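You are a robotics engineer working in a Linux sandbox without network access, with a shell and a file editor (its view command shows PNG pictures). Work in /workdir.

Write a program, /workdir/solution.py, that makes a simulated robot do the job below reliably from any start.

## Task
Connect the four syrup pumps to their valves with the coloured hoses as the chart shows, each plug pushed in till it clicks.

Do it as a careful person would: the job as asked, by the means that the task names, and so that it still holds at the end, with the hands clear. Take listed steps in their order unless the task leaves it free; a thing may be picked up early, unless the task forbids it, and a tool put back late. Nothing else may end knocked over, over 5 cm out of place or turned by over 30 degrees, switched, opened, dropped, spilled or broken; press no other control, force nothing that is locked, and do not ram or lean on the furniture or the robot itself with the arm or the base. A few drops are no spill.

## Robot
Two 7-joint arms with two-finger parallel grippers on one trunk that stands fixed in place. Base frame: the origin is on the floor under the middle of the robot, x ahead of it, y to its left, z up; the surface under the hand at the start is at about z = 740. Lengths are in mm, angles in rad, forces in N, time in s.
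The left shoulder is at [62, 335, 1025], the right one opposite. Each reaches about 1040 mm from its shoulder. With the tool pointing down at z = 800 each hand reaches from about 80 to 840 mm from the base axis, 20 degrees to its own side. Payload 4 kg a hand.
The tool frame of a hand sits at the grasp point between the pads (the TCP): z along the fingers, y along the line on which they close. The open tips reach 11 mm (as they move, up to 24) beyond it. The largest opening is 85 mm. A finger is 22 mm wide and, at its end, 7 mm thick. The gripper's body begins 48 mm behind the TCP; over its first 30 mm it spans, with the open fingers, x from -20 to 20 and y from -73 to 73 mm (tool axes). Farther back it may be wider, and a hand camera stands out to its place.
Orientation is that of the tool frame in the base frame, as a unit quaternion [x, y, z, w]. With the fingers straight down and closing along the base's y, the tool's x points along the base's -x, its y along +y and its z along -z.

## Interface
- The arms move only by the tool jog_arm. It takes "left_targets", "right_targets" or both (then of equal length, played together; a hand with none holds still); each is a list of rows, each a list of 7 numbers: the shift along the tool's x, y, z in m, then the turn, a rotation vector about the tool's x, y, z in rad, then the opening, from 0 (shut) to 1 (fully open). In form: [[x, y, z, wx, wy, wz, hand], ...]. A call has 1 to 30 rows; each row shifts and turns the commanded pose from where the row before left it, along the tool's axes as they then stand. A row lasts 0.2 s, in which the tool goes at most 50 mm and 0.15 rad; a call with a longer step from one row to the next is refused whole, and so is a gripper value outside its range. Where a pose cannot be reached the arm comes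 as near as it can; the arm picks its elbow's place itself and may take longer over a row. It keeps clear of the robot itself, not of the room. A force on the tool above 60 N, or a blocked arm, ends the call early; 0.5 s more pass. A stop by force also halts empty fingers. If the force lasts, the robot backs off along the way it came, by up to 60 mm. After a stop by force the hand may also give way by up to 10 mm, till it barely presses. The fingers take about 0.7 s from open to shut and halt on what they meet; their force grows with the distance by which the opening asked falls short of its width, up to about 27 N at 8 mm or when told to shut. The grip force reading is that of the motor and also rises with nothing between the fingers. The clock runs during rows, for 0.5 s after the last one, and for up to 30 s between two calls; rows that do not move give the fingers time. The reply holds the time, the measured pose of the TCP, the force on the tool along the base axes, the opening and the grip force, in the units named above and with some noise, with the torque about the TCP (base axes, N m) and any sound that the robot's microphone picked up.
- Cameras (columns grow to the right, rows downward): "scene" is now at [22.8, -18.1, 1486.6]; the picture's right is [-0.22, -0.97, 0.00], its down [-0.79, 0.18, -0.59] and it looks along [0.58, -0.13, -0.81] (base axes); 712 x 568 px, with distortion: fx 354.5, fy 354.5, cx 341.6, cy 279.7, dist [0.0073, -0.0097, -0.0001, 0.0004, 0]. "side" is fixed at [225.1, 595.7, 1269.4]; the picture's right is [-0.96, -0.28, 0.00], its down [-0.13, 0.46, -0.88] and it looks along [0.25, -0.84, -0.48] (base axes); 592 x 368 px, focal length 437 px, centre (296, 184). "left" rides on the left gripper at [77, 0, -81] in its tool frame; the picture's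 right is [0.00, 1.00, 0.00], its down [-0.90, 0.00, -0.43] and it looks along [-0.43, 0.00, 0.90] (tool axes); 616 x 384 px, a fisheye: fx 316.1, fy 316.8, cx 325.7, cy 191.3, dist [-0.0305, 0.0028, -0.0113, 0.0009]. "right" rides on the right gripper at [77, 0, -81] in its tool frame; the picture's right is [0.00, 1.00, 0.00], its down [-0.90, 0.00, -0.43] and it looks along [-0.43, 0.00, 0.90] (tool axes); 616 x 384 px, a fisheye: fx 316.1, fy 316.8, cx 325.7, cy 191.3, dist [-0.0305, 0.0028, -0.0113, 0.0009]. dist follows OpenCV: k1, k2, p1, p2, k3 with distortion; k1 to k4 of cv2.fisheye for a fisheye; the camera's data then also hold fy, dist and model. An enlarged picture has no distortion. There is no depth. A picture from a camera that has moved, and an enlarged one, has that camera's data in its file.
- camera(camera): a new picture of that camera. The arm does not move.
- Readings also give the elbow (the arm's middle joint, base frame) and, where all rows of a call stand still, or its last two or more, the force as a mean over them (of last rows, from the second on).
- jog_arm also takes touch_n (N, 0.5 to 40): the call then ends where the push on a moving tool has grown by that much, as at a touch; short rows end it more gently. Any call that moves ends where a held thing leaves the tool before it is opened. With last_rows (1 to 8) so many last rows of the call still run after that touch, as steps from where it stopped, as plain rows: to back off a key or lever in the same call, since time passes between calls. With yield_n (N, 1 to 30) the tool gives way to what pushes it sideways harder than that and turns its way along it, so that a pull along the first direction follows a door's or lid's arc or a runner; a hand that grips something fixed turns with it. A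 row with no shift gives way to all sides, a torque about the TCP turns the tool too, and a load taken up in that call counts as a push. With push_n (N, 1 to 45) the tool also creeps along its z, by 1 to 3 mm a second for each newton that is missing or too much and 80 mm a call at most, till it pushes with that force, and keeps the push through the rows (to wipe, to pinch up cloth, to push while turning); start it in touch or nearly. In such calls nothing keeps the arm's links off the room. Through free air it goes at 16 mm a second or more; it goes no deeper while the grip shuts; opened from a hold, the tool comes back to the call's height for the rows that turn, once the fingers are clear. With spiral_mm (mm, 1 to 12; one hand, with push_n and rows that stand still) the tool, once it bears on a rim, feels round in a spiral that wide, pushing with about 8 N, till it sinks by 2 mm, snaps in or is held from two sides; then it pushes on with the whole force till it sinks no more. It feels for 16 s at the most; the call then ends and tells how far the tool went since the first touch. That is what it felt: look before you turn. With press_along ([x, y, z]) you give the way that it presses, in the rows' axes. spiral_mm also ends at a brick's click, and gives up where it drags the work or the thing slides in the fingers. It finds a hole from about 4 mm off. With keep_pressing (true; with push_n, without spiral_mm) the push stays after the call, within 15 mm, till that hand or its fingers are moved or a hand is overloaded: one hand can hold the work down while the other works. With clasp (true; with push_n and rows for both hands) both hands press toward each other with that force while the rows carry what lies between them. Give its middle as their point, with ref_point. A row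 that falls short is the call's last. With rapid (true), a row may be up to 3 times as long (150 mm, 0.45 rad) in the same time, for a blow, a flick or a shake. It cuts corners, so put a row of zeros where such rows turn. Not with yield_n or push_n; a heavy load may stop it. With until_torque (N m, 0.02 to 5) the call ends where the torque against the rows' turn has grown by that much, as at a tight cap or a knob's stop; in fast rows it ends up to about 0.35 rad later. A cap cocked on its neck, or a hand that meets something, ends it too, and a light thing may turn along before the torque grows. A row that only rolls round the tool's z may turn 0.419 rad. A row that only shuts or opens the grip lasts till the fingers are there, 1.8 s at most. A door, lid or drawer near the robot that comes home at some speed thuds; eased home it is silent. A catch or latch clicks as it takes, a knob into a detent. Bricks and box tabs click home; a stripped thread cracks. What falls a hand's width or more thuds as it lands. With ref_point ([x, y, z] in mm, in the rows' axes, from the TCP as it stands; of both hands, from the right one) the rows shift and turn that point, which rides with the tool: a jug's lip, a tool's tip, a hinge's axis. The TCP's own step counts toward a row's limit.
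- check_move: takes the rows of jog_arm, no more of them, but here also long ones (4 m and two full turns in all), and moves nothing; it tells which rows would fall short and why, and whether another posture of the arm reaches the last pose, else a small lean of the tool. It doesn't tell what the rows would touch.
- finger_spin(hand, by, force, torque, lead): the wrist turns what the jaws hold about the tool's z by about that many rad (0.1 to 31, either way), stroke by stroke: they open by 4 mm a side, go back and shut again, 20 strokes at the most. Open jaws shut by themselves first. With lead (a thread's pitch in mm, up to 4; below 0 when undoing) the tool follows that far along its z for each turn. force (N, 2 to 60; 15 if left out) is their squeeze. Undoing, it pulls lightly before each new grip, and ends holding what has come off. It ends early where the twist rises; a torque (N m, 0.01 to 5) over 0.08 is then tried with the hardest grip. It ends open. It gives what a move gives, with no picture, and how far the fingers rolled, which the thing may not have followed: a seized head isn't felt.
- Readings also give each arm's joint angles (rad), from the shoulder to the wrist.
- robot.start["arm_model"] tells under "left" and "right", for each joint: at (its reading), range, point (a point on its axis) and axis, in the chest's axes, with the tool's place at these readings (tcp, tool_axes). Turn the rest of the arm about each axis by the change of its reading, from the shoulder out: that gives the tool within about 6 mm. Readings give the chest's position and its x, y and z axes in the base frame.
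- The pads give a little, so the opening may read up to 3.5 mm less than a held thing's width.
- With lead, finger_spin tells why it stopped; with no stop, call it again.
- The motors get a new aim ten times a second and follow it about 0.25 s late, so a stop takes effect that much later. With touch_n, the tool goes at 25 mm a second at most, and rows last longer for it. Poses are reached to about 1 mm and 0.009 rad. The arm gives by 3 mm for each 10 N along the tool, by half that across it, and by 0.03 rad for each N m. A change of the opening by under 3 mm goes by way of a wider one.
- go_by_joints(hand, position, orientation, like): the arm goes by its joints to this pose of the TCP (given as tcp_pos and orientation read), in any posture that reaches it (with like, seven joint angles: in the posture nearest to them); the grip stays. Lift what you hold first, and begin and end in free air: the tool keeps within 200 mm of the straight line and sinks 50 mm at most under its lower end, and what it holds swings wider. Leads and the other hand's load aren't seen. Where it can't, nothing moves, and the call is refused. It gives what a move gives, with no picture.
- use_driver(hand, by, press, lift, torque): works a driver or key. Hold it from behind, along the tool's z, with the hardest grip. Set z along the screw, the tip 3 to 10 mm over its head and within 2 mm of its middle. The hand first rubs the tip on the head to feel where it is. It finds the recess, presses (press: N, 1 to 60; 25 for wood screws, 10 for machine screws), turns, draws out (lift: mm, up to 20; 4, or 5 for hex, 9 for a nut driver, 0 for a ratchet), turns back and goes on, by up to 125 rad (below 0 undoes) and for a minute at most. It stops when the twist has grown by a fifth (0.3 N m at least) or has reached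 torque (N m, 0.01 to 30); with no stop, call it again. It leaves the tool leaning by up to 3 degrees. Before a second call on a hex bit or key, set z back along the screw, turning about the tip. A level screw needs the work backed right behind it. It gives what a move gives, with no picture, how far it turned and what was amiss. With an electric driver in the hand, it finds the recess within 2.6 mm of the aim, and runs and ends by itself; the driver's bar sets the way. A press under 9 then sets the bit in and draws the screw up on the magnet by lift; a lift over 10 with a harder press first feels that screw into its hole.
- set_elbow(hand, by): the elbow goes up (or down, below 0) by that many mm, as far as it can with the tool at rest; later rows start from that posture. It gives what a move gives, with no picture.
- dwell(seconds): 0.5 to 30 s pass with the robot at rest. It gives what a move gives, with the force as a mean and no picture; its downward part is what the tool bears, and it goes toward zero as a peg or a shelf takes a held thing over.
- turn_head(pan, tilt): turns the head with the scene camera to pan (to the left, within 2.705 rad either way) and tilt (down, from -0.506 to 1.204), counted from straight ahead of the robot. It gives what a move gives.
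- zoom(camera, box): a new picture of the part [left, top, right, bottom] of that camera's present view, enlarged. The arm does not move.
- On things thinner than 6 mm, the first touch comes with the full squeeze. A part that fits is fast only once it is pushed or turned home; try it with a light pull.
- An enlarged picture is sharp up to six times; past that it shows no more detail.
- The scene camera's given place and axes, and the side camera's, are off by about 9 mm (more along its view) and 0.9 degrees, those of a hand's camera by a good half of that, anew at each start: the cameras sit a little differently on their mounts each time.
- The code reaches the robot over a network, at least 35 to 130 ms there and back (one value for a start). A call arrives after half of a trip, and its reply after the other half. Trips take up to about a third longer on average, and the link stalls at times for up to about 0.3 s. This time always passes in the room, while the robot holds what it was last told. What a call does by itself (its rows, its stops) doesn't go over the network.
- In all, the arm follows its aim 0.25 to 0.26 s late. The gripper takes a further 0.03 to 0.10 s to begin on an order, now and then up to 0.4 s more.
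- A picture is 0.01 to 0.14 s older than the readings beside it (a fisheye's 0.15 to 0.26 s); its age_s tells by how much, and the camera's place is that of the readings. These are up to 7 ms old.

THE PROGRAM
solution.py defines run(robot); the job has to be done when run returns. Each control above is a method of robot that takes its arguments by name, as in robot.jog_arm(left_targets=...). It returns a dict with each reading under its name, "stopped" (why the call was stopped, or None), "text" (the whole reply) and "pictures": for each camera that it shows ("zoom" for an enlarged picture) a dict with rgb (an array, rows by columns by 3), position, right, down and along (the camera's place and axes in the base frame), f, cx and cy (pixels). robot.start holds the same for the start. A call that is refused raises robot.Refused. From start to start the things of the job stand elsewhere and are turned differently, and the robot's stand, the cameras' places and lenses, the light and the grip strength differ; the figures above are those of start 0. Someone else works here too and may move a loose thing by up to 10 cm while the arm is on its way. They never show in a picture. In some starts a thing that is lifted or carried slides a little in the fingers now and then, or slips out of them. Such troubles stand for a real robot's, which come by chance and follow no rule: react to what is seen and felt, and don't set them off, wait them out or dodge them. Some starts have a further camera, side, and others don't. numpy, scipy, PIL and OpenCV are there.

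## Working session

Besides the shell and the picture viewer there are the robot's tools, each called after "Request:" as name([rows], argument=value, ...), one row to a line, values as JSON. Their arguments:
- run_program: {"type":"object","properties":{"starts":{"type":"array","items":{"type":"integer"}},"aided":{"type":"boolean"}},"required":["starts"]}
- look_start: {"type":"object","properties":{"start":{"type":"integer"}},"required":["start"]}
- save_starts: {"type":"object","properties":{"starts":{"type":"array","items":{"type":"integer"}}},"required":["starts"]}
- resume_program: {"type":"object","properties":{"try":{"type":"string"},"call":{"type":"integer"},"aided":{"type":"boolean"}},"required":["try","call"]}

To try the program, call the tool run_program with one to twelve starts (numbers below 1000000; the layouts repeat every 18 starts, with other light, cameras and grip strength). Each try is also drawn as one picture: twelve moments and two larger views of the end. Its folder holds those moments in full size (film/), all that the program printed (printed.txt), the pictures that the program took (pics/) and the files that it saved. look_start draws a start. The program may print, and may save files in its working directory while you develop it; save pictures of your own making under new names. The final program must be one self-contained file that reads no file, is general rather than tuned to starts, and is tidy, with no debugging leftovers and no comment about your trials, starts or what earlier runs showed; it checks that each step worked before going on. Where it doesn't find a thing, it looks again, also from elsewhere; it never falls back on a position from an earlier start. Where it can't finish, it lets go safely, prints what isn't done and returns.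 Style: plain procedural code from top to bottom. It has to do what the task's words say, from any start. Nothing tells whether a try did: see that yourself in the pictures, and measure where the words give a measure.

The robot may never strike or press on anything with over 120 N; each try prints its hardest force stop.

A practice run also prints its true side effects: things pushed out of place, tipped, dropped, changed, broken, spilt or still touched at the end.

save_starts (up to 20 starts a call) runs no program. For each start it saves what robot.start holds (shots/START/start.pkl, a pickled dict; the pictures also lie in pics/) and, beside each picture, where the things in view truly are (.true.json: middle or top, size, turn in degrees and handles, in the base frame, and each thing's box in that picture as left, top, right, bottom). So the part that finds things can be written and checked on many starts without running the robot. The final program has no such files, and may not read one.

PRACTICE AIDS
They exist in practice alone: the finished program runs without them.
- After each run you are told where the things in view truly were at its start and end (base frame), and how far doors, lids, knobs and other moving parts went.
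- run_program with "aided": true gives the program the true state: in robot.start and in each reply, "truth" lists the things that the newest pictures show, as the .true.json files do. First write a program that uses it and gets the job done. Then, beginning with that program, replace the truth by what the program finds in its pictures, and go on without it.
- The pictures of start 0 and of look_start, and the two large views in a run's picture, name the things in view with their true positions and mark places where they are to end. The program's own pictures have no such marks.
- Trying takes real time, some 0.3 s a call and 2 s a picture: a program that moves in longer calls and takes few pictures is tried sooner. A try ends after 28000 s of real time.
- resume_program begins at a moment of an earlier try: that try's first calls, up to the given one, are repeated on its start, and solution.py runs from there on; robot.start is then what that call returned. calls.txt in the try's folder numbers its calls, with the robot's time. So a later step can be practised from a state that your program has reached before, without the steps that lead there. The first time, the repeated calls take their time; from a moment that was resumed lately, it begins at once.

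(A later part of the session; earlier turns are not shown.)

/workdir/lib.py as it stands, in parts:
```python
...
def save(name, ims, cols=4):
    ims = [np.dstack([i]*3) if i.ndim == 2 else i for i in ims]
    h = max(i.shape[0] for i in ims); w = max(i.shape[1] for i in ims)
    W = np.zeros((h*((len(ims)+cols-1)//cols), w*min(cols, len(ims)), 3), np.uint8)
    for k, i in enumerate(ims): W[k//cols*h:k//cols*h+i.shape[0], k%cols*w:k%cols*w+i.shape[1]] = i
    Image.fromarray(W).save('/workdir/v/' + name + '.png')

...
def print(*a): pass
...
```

Request:
run_program(starts=[532,533,534,535,536,537,538,539])

```text
start 532: the program ran to its end; ended at 427 s after 268 calls; force stops 0; side effects: none; picture: runs/026_start532/film.png
truly, at the start (base frame, mm): brown hose middle [481.0, -39.0, 745.0]; brown plug middle [505.0, 219.0, 749.0], turned -5.0 degrees; brown plug middle [457.0, -297.0, 749.0], turned 175.0 degrees; yellow hose middle [622.0, -117.0, 745.0]; yellow plug middle [616.0, 142.0, 749.0], turned 1.0 degrees; yellow plug middle [627.0, -376.0, 749.0], turned -179.0 degrees; green hose middle [398.0, 25.0, 745.0]; green plug middle [417.0, 283.0, 749.0], turned -4.0 degrees; green plug middle [379.0, -233.0, 749.0], turned 176.0 degrees; red hose middle [557.0, -15.0, 745.0]; red plug middle [578.0, 244.0, 749.0], turned -5.0 degrees; red plug middle [535.0, -273.0, 749.0], turned 175.0 degrees
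truly, at the end (base frame, mm): brown hose middle [567.0, -18.0, 770.0]; brown plug middle [684.0, 145.0, 785.0], turned -89.0 degrees; brown plug middle [684.0, -159.0, 785.0], turned -91.0 degrees; yellow hose middle [583.0, -96.0, 766.0]; yellow plug middle [684.0, 90.0, 785.0], turned -89.0 degrees; yellow plug middle [684.0, -269.0, 785.0], turned -92.0 degrees; green hose middle [580.0, -151.0, 777.0]; green plug middle [684.0, 35.0, 785.0], turned -89.0 degrees; green plug middle [684.0, -324.0, 785.0], turned -92.0 degrees; red hose middle [553.0, -134.0, 764.0]; red plug middle [684.0, -20.0, 785.0], turned -90.0 degrees; red plug middle [684.0, -215.0, 785.0], turned -89.0 degrees; thumb nut middle [580.0, 536.0, 832.0], turned -90.0 degrees; water valve middle [580.0, 568.0, 795.0], turned -90.0 degrees; clamp plate middle [580.0, 600.0, 820.0], turned -90.0 degrees; scrap tray middle [650.0, 400.0, 754.0], turned -90.0 degrees
The yellow hose has clicked in at both ends.
The red hose has clicked in at both ends.
The brown hose has clicked in at both ends.
The green hose has clicked in at both ends.
All four hoses are connected.

start 533: the program ran to its end; ended at 388 s after 243 calls; force stops 0; side effects: none; picture: runs/026_start533/film.png
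truly, at the start (base frame, mm): brown hose middle [368.0, 47.0, 745.0]; brown plug middle [349.0, 305.0, 749.0], turned 4.0 degrees; brown plug middle [386.0, -211.0, 749.0], turned -176.0 degrees; yellow hose middle [458.0, 47.0, 745.0]; yellow plug middle [432.0, 305.0, 749.0], turned 6.0 degrees; yellow plug middle [484.0, -210.0, 749.0], turned -174.0 degrees; green hose middle [297.0, 81.0, 745.0]; green plug middle [296.0, 340.0, 749.0], turned 0.0 degrees; green plug middle [298.0, -178.0, 749.0], turned -180.0 degrees; red hose middle [485.0, -69.0, 747.0]; red plug middle [400.0, 178.0, 749.0], turned 14.0 degrees; red plug middle [527.0, -325.0, 749.0], turned -166.0 degrees; scrap tray middle [550.0, 450.0, 754.0], turned -90.0 degrees; thumb nut middle [480.0, 586.0, 832.0], turned -90.0 degrees
truly, at the end (base frame, mm): brown hose middle [466.0, 31.0, 773.0]; brown plug middle [584.0, 195.0, 785.0], turned -89.0 degrees; brown plug middle [584.0, -110.0, 785.0], turned -91.0 degrees; yellow hose middle [481.0, -46.0, 775.0]; yellow plug middle [584.0, 139.0, 785.0], turned -88.0 degrees; yellow plug middle [584.0, -219.0, 785.0], turned -92.0 degrees; green hose middle [479.0, -101.0, 781.0]; green plug middle [584.0, 84.0, 785.0], turned -88.0 degrees; green plug middle [584.0, -274.0, 785.0], turned -92.0 degrees; red hose middle [451.0, -69.0, 762.0]; red plug middle [584.0, 30.0, 785.0], turned -91.0 degrees; red plug middle [584.0, -165.0, 785.0], turned -89.0 degrees; thumb nut middle [480.0, 586.0, 832.0], turned -90.0 degrees; scrap tray middle [550.0, 450.0, 754.0], turned -90.0 degrees; water valve middle [480.0, 618.0, 795.0], turned -90.0 degrees; clamp plate middle [480.0, 650.0, 820.0], turned -90.0 degrees
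The red hose has clicked in at both ends.
The yellow hose has clicked in at both ends.
The brown hose has clicked in at both ends.
The green hose has clicked in at both ends.
All four hoses are connected.

start 534: the program ran to its end; ended at 348 s after 216 calls; force stops 0; side effects: none; picture: runs/026_start534/film.png
truly, at the start (base frame, mm): brown hose middle [332.0, -79.0, 745.0]; brown plug middle [384.0, 175.0, 749.0], turned -12.0 degrees; brown plug middle [280.0, -332.0, 749.0], turned 168.0 degrees; yellow hose middle [467.0, -77.0, 753.0]; yellow plug middle [455.0, 183.0, 750.0], turned -87.0 degrees; yellow plug middle [454.0, -338.0, 750.0], turned 85.0 degrees; green hose middle [329.0, -20.0, 747.0]; green plug middle [380.0, 237.0, 749.0], turned -6.0 degrees; green plug middle [331.0, -279.0, 749.0], turned 174.0 degrees; red hose middle [478.0, 4.0, 745.0]; red plug middle [567.0, 247.0, 749.0], turned -21.0 degrees; red plug middle [398.0, -241.0, 749.0], turned 164.0 degrees
truly, at the end (base frame, mm): brown hose middle [466.0, -68.0, 775.0]; brown plug middle [584.0, 95.0, 785.0], turned -90.0 degrees; brown plug middle [584.0, -210.0, 785.0], turned -91.0 degrees; yellow hose middle [480.0, -140.0, 770.0]; yellow plug middle [584.0, 40.0, 785.0], turned -132.0 degrees; yellow plug middle [584.0, -319.0, 785.0], turned -64.0 degrees; green hose middle [476.0, -196.0, 776.0]; green plug middle [584.0, -15.0, 785.0], turned -88.0 degrees; green plug middle [584.0, -374.0, 785.0], turned -92.0 degrees; red hose middle [453.0, -185.0, 765.0]; red plug middle [584.0, -70.0, 785.0], turned -90.0 degrees; red plug middle [584.0, -265.0, 785.0], turned -90.0 degrees; thumb nut middle [480.0, 486.0, 832.0], turned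 -90.0 degrees; clamp plate middle [480.0, 550.0, 820.0], turned -90.0 degrees; water valve middle [480.0, 518.0, 795.0], turned -90.0 degrees; scrap tray middle [550.0, 350.0, 754.0], turned -90.0 degrees
The yellow hose has clicked in at both ends.
The red hose has clicked in at both ends.
The green hose has clicked in at both ends.
The brown hose has clicked in at both ends.
All four hoses are connected.

start 535: the program ran to its end; ended at 346 s after 227 calls; force stops 0; side effects: none; picture: runs/026_start535/film.png
truly, at the start (base frame, mm): brown hose middle [527.0, 27.0, 745.0]; brown plug middle [541.0, 286.0, 749.0], turned -3.0 degrees; brown plug middle [513.0, -231.0, 749.0], turned 177.0 degrees; yellow hose middle [628.0, 55.0, 745.0]; yellow plug middle [602.0, 313.0, 749.0], turned 6.0 degrees; yellow plug middle [655.0, -202.0, 749.0], turned -174.0 degrees; green hose middle [403.0, 80.0, 745.0]; green plug middle [417.0, 339.0, 749.0], turned -3.0 degrees; green plug middle [389.0, -178.0, 749.0], turned 177.0 degrees; red hose middle [466.0, 5.0, 745.0]; red plug middle [484.0, 263.0, 749.0], turned -4.0 degrees; red plug middle [447.0, -253.0, 749.0], turned 176.0 degrees
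truly, at the end (base frame, mm): brown hose middle [568.0, 31.0, 765.0]; brown plug middle [684.0, 195.0, 785.0], turned -89.0 degrees; brown plug middle [684.0, -110.0, 785.0], turned -90.0 degrees; yellow hose middle [583.0, -47.0, 766.0]; yellow plug middle [684.0, 140.0, 785.0], turned -88.0 degrees; yellow plug middle [684.0, -219.0, 785.0], turned -92.0 degrees; green hose middle [580.0, -101.0, 778.0]; green plug middle [684.0, 85.0, 785.0], turned -88.0 degrees; green plug middle [684.0, -274.0, 785.0], turned -91.0 degrees; red hose middle [553.0, -84.0, 766.0]; red plug middle [684.0, 30.0, 785.0], turned -90.0 degrees; red plug middle [684.0, -165.0, 785.0], turned -90.0 degrees; thumb nut middle [580.0, 586.0, 832.0], turned -90.0 degrees; scrap tray middle [650.0, 450.0, 754.0], turned -90.0 degrees; water valve middle [580.0, 618.0, 795.0], turned -90.0 degrees; clamp plate middle [580.0, 650.0, 820.0], turned -90.0 degrees
The yellow hose has clicked in at both ends.
The brown hose has clicked in at both ends.
The red hose has clicked in at both ends.
The green hose has clicked in at both ends.
All four hoses are connected.

start 536: the program ran to its end; ended at 590 s after 349 calls; force stops 0; side effects: none; picture: runs/026_start536/film.png
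truly, at the start (base frame, mm): brown hose middle [353.0, -75.0, 745.0]; brown plug middle [343.0, 184.0, 749.0], turned 2.0 degrees; brown plug middle [363.0, -333.0, 749.0], turned -178.0 degrees; yellow hose middle [534.0, -234.0, 745.0]; yellow plug middle [542.0, 25.0, 749.0], turned -2.0 degrees; yellow plug middle [527.0, -493.0, 749.0], turned 178.0 degrees; green hose middle [432.0, -82.0, 745.0]; green plug middle [464.0, 175.0, 749.0], turned -7.0 degrees; green plug middle [400.0, -339.0, 749.0], turned 173.0 degrees; red hose middle [433.0, -150.0, 747.0]; red plug middle [429.0, 108.0, 749.0], turned -1.0 degrees; red plug middle [416.0, -410.0, 749.0], turned 178.0 degrees; hose chart middle [823.0, -170.0, 873.0], turned -87.0 degrees; scrap tray middle [550.0, 300.0, 754.0], turned -90.0 degrees
truly, at the end (base frame, mm): brown hose middle [466.0, -119.0, 776.0]; brown plug middle [584.0, 45.0, 785.0], turned -89.0 degrees; brown plug middle [584.0, -260.0, 785.0], turned -90.0 degrees; yellow hose middle [483.0, -198.0, 766.0]; yellow plug middle [584.0, -10.0, 785.0], turned -88.0 degrees; yellow plug middle [584.0, -369.0, 785.0], turned -92.0 degrees; green hose middle [480.0, -251.0, 776.0]; green plug middle [584.0, -65.0, 785.0], turned -88.0 degrees; green plug middle [584.0, -424.0, 785.0], turned -92.0 degrees; red hose middle [452.0, -231.0, 764.0]; red plug middle [584.0, -120.0, 785.0], turned -91.0 degrees; red plug middle [584.0, -315.0, 785.0], turned -90.0 degrees; thumb nut middle [480.0, 436.0, 832.0], turned -90.0 degrees; clamp plate middle [480.0, 500.0, 820.0], turned -90.0 degrees; water valve middle [480.0, 468.0, 795.0], turned -90.0 degrees; clogged valve middle [480.0, 532.0, 795.0], turned -90.0 degrees
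The yellow hose has clicked in at both ends.
The red hose goes back on the table; a plug has slipped from the fingers.
The red hose has clicked in at both ends.
The green hose has clicked in at both ends.
The brown hose has clicked in at both ends.
All four hoses are connected.

start 537: the program ran to its end; ended at 514 s after 306 calls; force stops 0; side effects: none; picture: runs/026_start537/film.png
truly, at the start (base frame, mm): brown hose middle [405.0, 46.0, 745.0]; brown plug middle [438.0, 303.0, 749.0], turned -7.0 degrees; brown plug middle [372.0, -211.0, 749.0], turned 173.0 degrees; yellow hose middle [515.0, 46.0, 745.0]; yellow plug middle [555.0, 303.0, 749.0], turned -10.0 degrees; yellow plug middle [476.0, -210.0, 749.0], turned 171.0 degrees; green hose middle [326.0, -37.0, 745.0]; green plug middle [366.0, 219.0, 749.0], turned -9.0 degrees; green plug middle [286.0, -293.0, 749.0], turned 171.0 degrees; red hose middle [548.0, -44.0, 745.0]; red plug middle [576.0, 213.0, 749.0], turned -5.0 degrees; red plug middle [518.0, -301.0, 749.0], turned 174.0 degrees; scrap tray middle [550.0, 450.0, 754.0], turned -90.0 degrees; thumb nut middle [480.0, 586.0, 832.0], turned -90.0 degrees
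truly, at the end (base frame, mm): brown hose middle [467.0, 32.0, 772.0]; brown plug middle [584.0, 195.0, 785.0], turned -89.0 degrees; brown plug middle [584.0, -110.0, 785.0], turned -91.0 degrees; yellow hose middle [481.0, -46.0, 773.0]; yellow plug middle [584.0, 140.0, 785.0], turned -88.0 degrees; yellow plug middle [584.0, -219.0, 785.0], turned -93.0 degrees; green hose middle [480.0, -102.0, 780.0]; green plug middle [584.0, 85.0, 785.0], turned -88.0 degrees; green plug middle [584.0, -274.0, 785.0], turned -92.0 degrees; red hose middle [454.0, -84.0, 761.0]; red plug middle [584.0, 30.0, 785.0], turned -90.0 degrees; red plug middle [584.0, -165.0, 785.0], turned -89.0 degrees; thumb nut middle [480.0, 586.0, 832.0], turned -90.0 degrees; scrap tray middle [550.0, 450.0, 754.0], turned -90.0 degrees; clamp plate middle [480.0, 650.0, 820.0], turned -90.0 degrees
The red hose has clicked in at both ends.
The yellow hose has clicked in at both ends.
The brown hose has clicked in at both ends.
The green hose has clicked in at both ends.
All four hoses are connected.

start 538: the program ran to its end; ended at 352 s after 226 calls; force stops 0; side effects: none; picture: runs/026_start538/film.png
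truly, at the start (base frame, mm): brown hose middle [439.0, -163.0, 745.0]; brown plug middle [448.0, 96.0, 749.0], turned -2.0 degrees; brown plug middle [429.0, -422.0, 749.0], turned 178.0 degrees; yellow hose middle [604.0, -22.0, 745.0]; yellow plug middle [651.0, 234.0, 749.0], turned -8.0 degrees; yellow plug middle [582.0, -279.0, 749.0], turned 172.0 degrees; green hose middle [361.0, -139.0, 745.0]; green plug middle [377.0, 119.0, 749.0], turned -4.0 degrees; green plug middle [344.0, -398.0, 749.0], turned 176.0 degrees; red hose middle [407.0, -5.0, 747.0]; red plug middle [346.0, 245.0, 751.0], turned 12.0 degrees; red plug middle [443.0, -263.0, 749.0], turned -170.0 degrees; scrap tray middle [600.0, 350.0, 754.0], turned -90.0 degrees
truly, at the end (base frame, mm): brown hose middle [516.0, -68.0, 772.0]; brown plug middle [634.0, 95.0, 785.0], turned -89.0 degrees; brown plug middle [634.0, -209.0, 785.0], turned -91.0 degrees; yellow hose middle [531.0, -146.0, 769.0]; yellow plug middle [634.0, 40.0, 785.0], turned -88.0 degrees; yellow plug middle [634.0, -319.0, 785.0], turned -92.0 degrees; green hose middle [529.0, -201.0, 780.0]; green plug middle [634.0, -15.0, 785.0], turned -88.0 degrees; green plug middle [634.0, -374.0, 785.0], turned -92.0 degrees; red hose middle [502.0, -182.0, 766.0]; red plug middle [634.0, -69.0, 785.0], turned -91.0 degrees; red plug middle [634.0, -265.0, 785.0], turned -89.0 degrees; thumb nut middle [530.0, 486.0, 832.0], turned -90.0 degrees; clamp plate middle [530.0, 550.0, 820.0], turned -90.0 degrees; scrap tray middle [600.0, 350.0, 754.0], turned -90.0 degrees
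The yellow hose has clicked in at both ends.
The red hose has clicked in at both ends.
The brown hose has clicked in at both ends.
The green hose has clicked in at both ends.
All four hoses are connected.

start 539: the program ran to its end; ended at 394 s after 244 calls; force stops 0; side effects: none; picture: runs/026_start539/film.png
truly, at the start (base frame, mm): brown hose middle [414.0, -22.0, 745.0]; brown plug middle [402.0, 237.0, 749.0], turned 3.0 degrees; brown plug middle [425.0, -281.0, 749.0], turned -177.0 degrees; yellow hose middle [601.0, 20.0, 745.0]; yellow plug middle [625.0, 278.0, 749.0], turned -6.0 degrees; yellow plug middle [578.0, -238.0, 749.0], turned 175.0 degrees; green hose middle [337.0, 72.0, 745.0]; green plug middle [332.0, 331.0, 749.0], turned 1.0 degrees; green plug middle [342.0, -187.0, 749.0], turned -179.0 degrees; red hose middle [487.0, 15.0, 745.0]; red plug middle [492.0, 274.0, 749.0], turned -1.0 degrees; red plug middle [481.0, -244.0, 749.0], turned 179.0 degrees
truly, at the end (base frame, mm): brown hose middle [517.0, 32.0, 770.0]; brown plug middle [634.0, 195.0, 785.0], turned -89.0 degrees; brown plug middle [634.0, -110.0, 785.0], turned -91.0 degrees; yellow hose middle [533.0, -47.0, 766.0]; yellow plug middle [634.0, 140.0, 785.0], turned -88.0 degrees; yellow plug middle [634.0, -219.0, 785.0], turned -91.0 degrees; green hose middle [530.0, -101.0, 778.0]; green plug middle [634.0, 85.0, 785.0], turned -88.0 degrees; green plug middle [634.0, -274.0, 785.0], turned -91.0 degrees; red hose middle [503.0, -84.0, 764.0]; red plug middle [634.0, 30.0, 785.0], turned -90.0 degrees; red plug middle [634.0, -165.0, 785.0], turned -89.0 degrees; thumb nut middle [530.0, 586.0, 832.0], turned -90.0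 degrees; scrap tray middle [600.0, 450.0, 754.0], turned -90.0 degrees; water valve middle [530.0, 618.0, 795.0], turned -90.0 degrees; clamp plate middle [530.0, 650.0, 820.0], turned -90.0 degrees
The yellow hose has clicked in at both ends.
The red hose has clicked in at both ends.
The brown hose has clicked in at both ends.
The green hose has clicked in at both ends.
All four hoses are connected.
```

View /workdir/runs/026_start534/film.png

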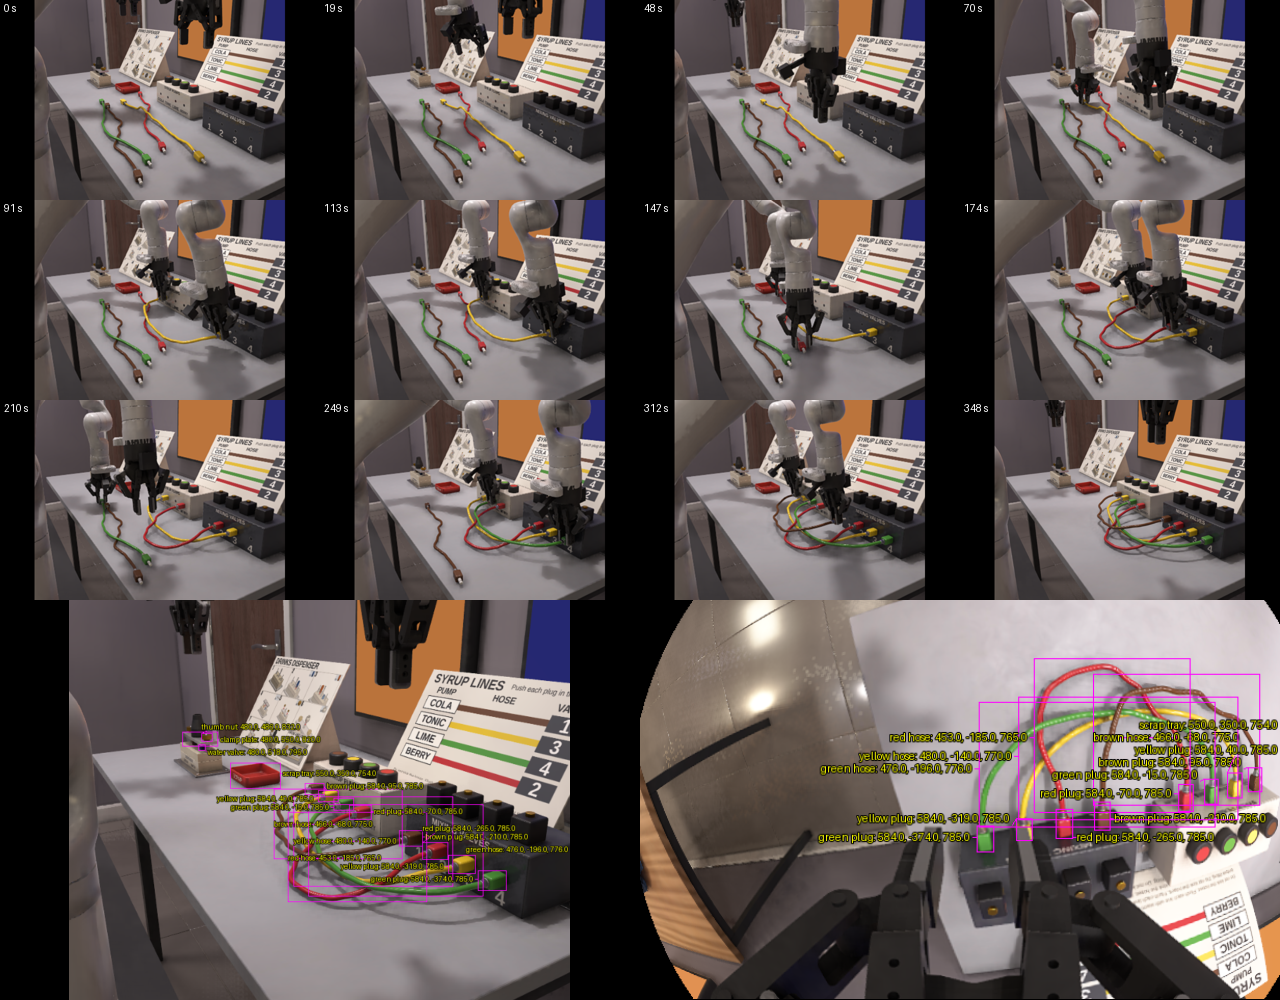

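```bash
cd /workdir && for r in runs/026_start534 runs/025_start528; do ls $r; ls $r/pics | tail -6; tail -8 $r/calls.txt | cut -c1-200; done; grep -c slipped runs/02[456]*/printed.txt | grep -v ':0'; grep -il thud runs/02[456]*/*.txt; head -5 runs/026_start534/calls.txt | cut -c1-300
```

```text
calls.txt
film
film.png
pics
printed.txt
solution.py
233_zoom.json
233_zoom.png
247_zoom.json
247_zoom.png
249_zoom.json
249_zoom.png
209 337.0 s jog_arm
210 338.5 s jog_arm
211 339.9 s jog_arm
212 342.0 s jog_arm
213 342.2 s zoom
214 345.4 s jog_arm
215 345.6 s zoom
216 347.9 s jog_arm
calls.txt
film
film.png
pics
printed.txt
solution.py
265_zoom.json
265_zoom.png
278_zoom.json
278_zoom.png
280_zoom.json
280_zoom.png
236 369.6 s jog_arm
237 371.2 s jog_arm
238 372.6 s jog_arm
239 374.2 s jog_arm
240 374.2 s zoom
241 378.2 s jog_arm
242 378.2 s zoom
243 381.2 s jog_arm
runs/024_start522/printed.txt:2
runs/025_start531/printed.txt:1
runs/026_start536/printed.txt:1
1 3.5 s go_by_joints
2 5.8 s go_by_joints
3 8.4 s jog_arm
4 8.6 s camera
5 8.7 s camera
```

```bash
cd /workdir && python3 - <<'EOF'
from PIL import Image
fs=['runs/026_start534/pics/247_zoom.png','runs/026_start534/pics/249_zoom.png','runs/025_start528/pics/278_zoom.png','runs/025_start528/pics/280_zoom.png']
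ims=[Image.open(f).convert('RGB') for f in fs]
ims=[i.resize((800,int(i.height*800/i.width))) for i in ims]
h=max(i.height for i in ims)
W=Image.new('RGB',(1600,2*h))
for k,i in enumerate(ims): W.paste(i,(k%2*800,k//2*h))
W.save('v/end.png'); print(W.size)
EOF
md5sum solution.py runs/02[456]*/solution.py | cut -c1-32 | sort | uniq -c; grep -n -i -E 'open\(|pickle|truth|\btrial|\bstart [0-9]|debug|TODO' solution.py; grep -n 'print(' solution.py; awk 'length>120' solution.py | wc -l
```

```text
(1600, 1600)
     19 3a84ad58c91eb1af54ed0eaefd72067c
1348:    print(f"The {colour} hose goes back on the table" + ("; a plug has slipped from the fingers." if lost else "."))
1450:    print(f"The {colour} hose has clicked in at both ends.")
1475:    print(f"The {colour} hose is not fully in.")
1594:        print("All four hoses are connected.")
1596:        print(f"Not done: {trouble}. Hoses not connected: {', '.join(waiting()) or 'none, but one may be loose'}.")
0
```

View /workdir/v/end.png

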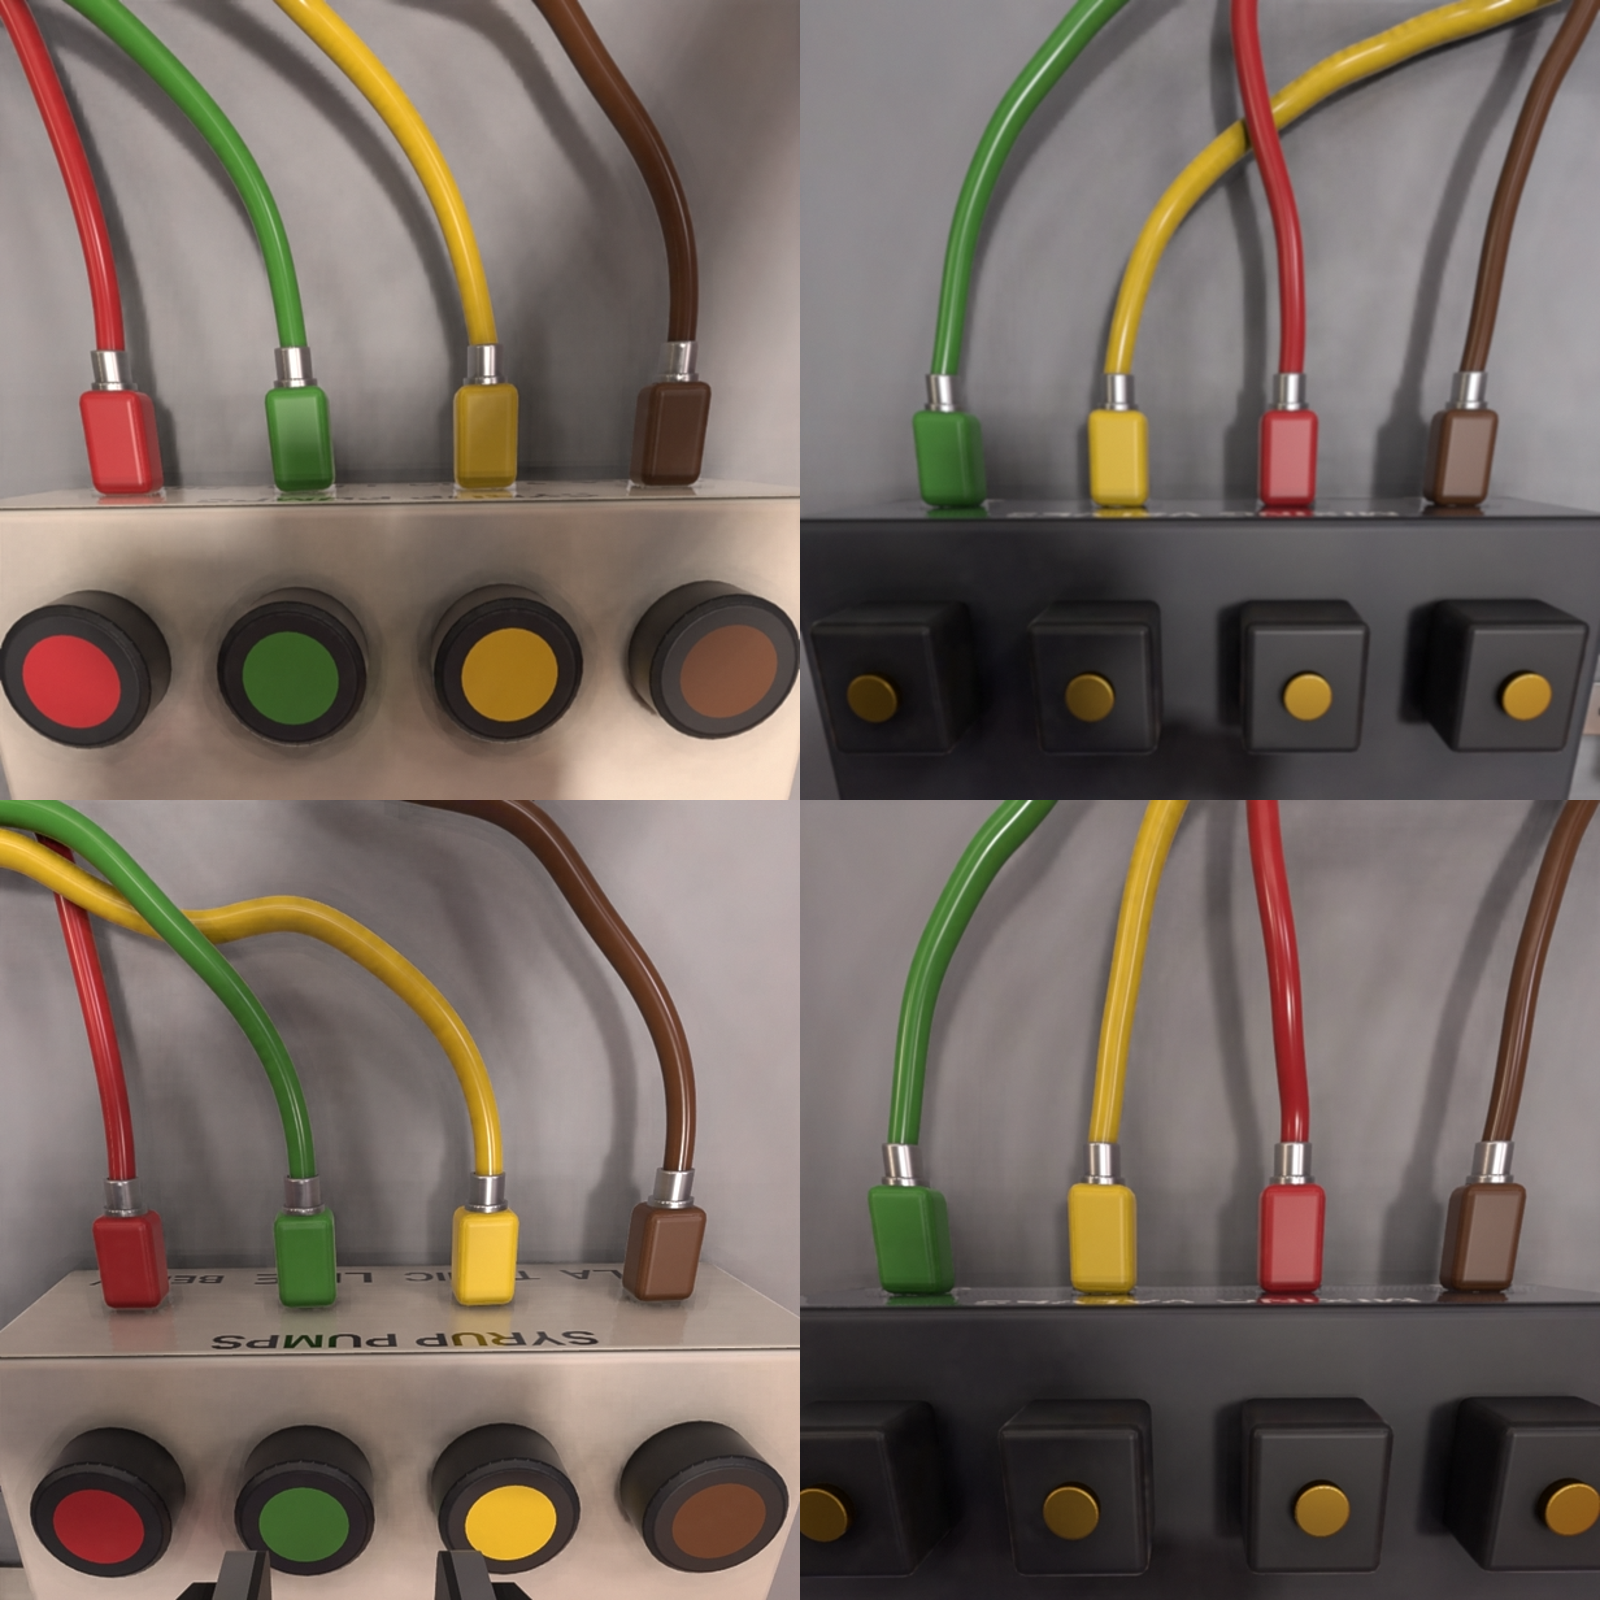

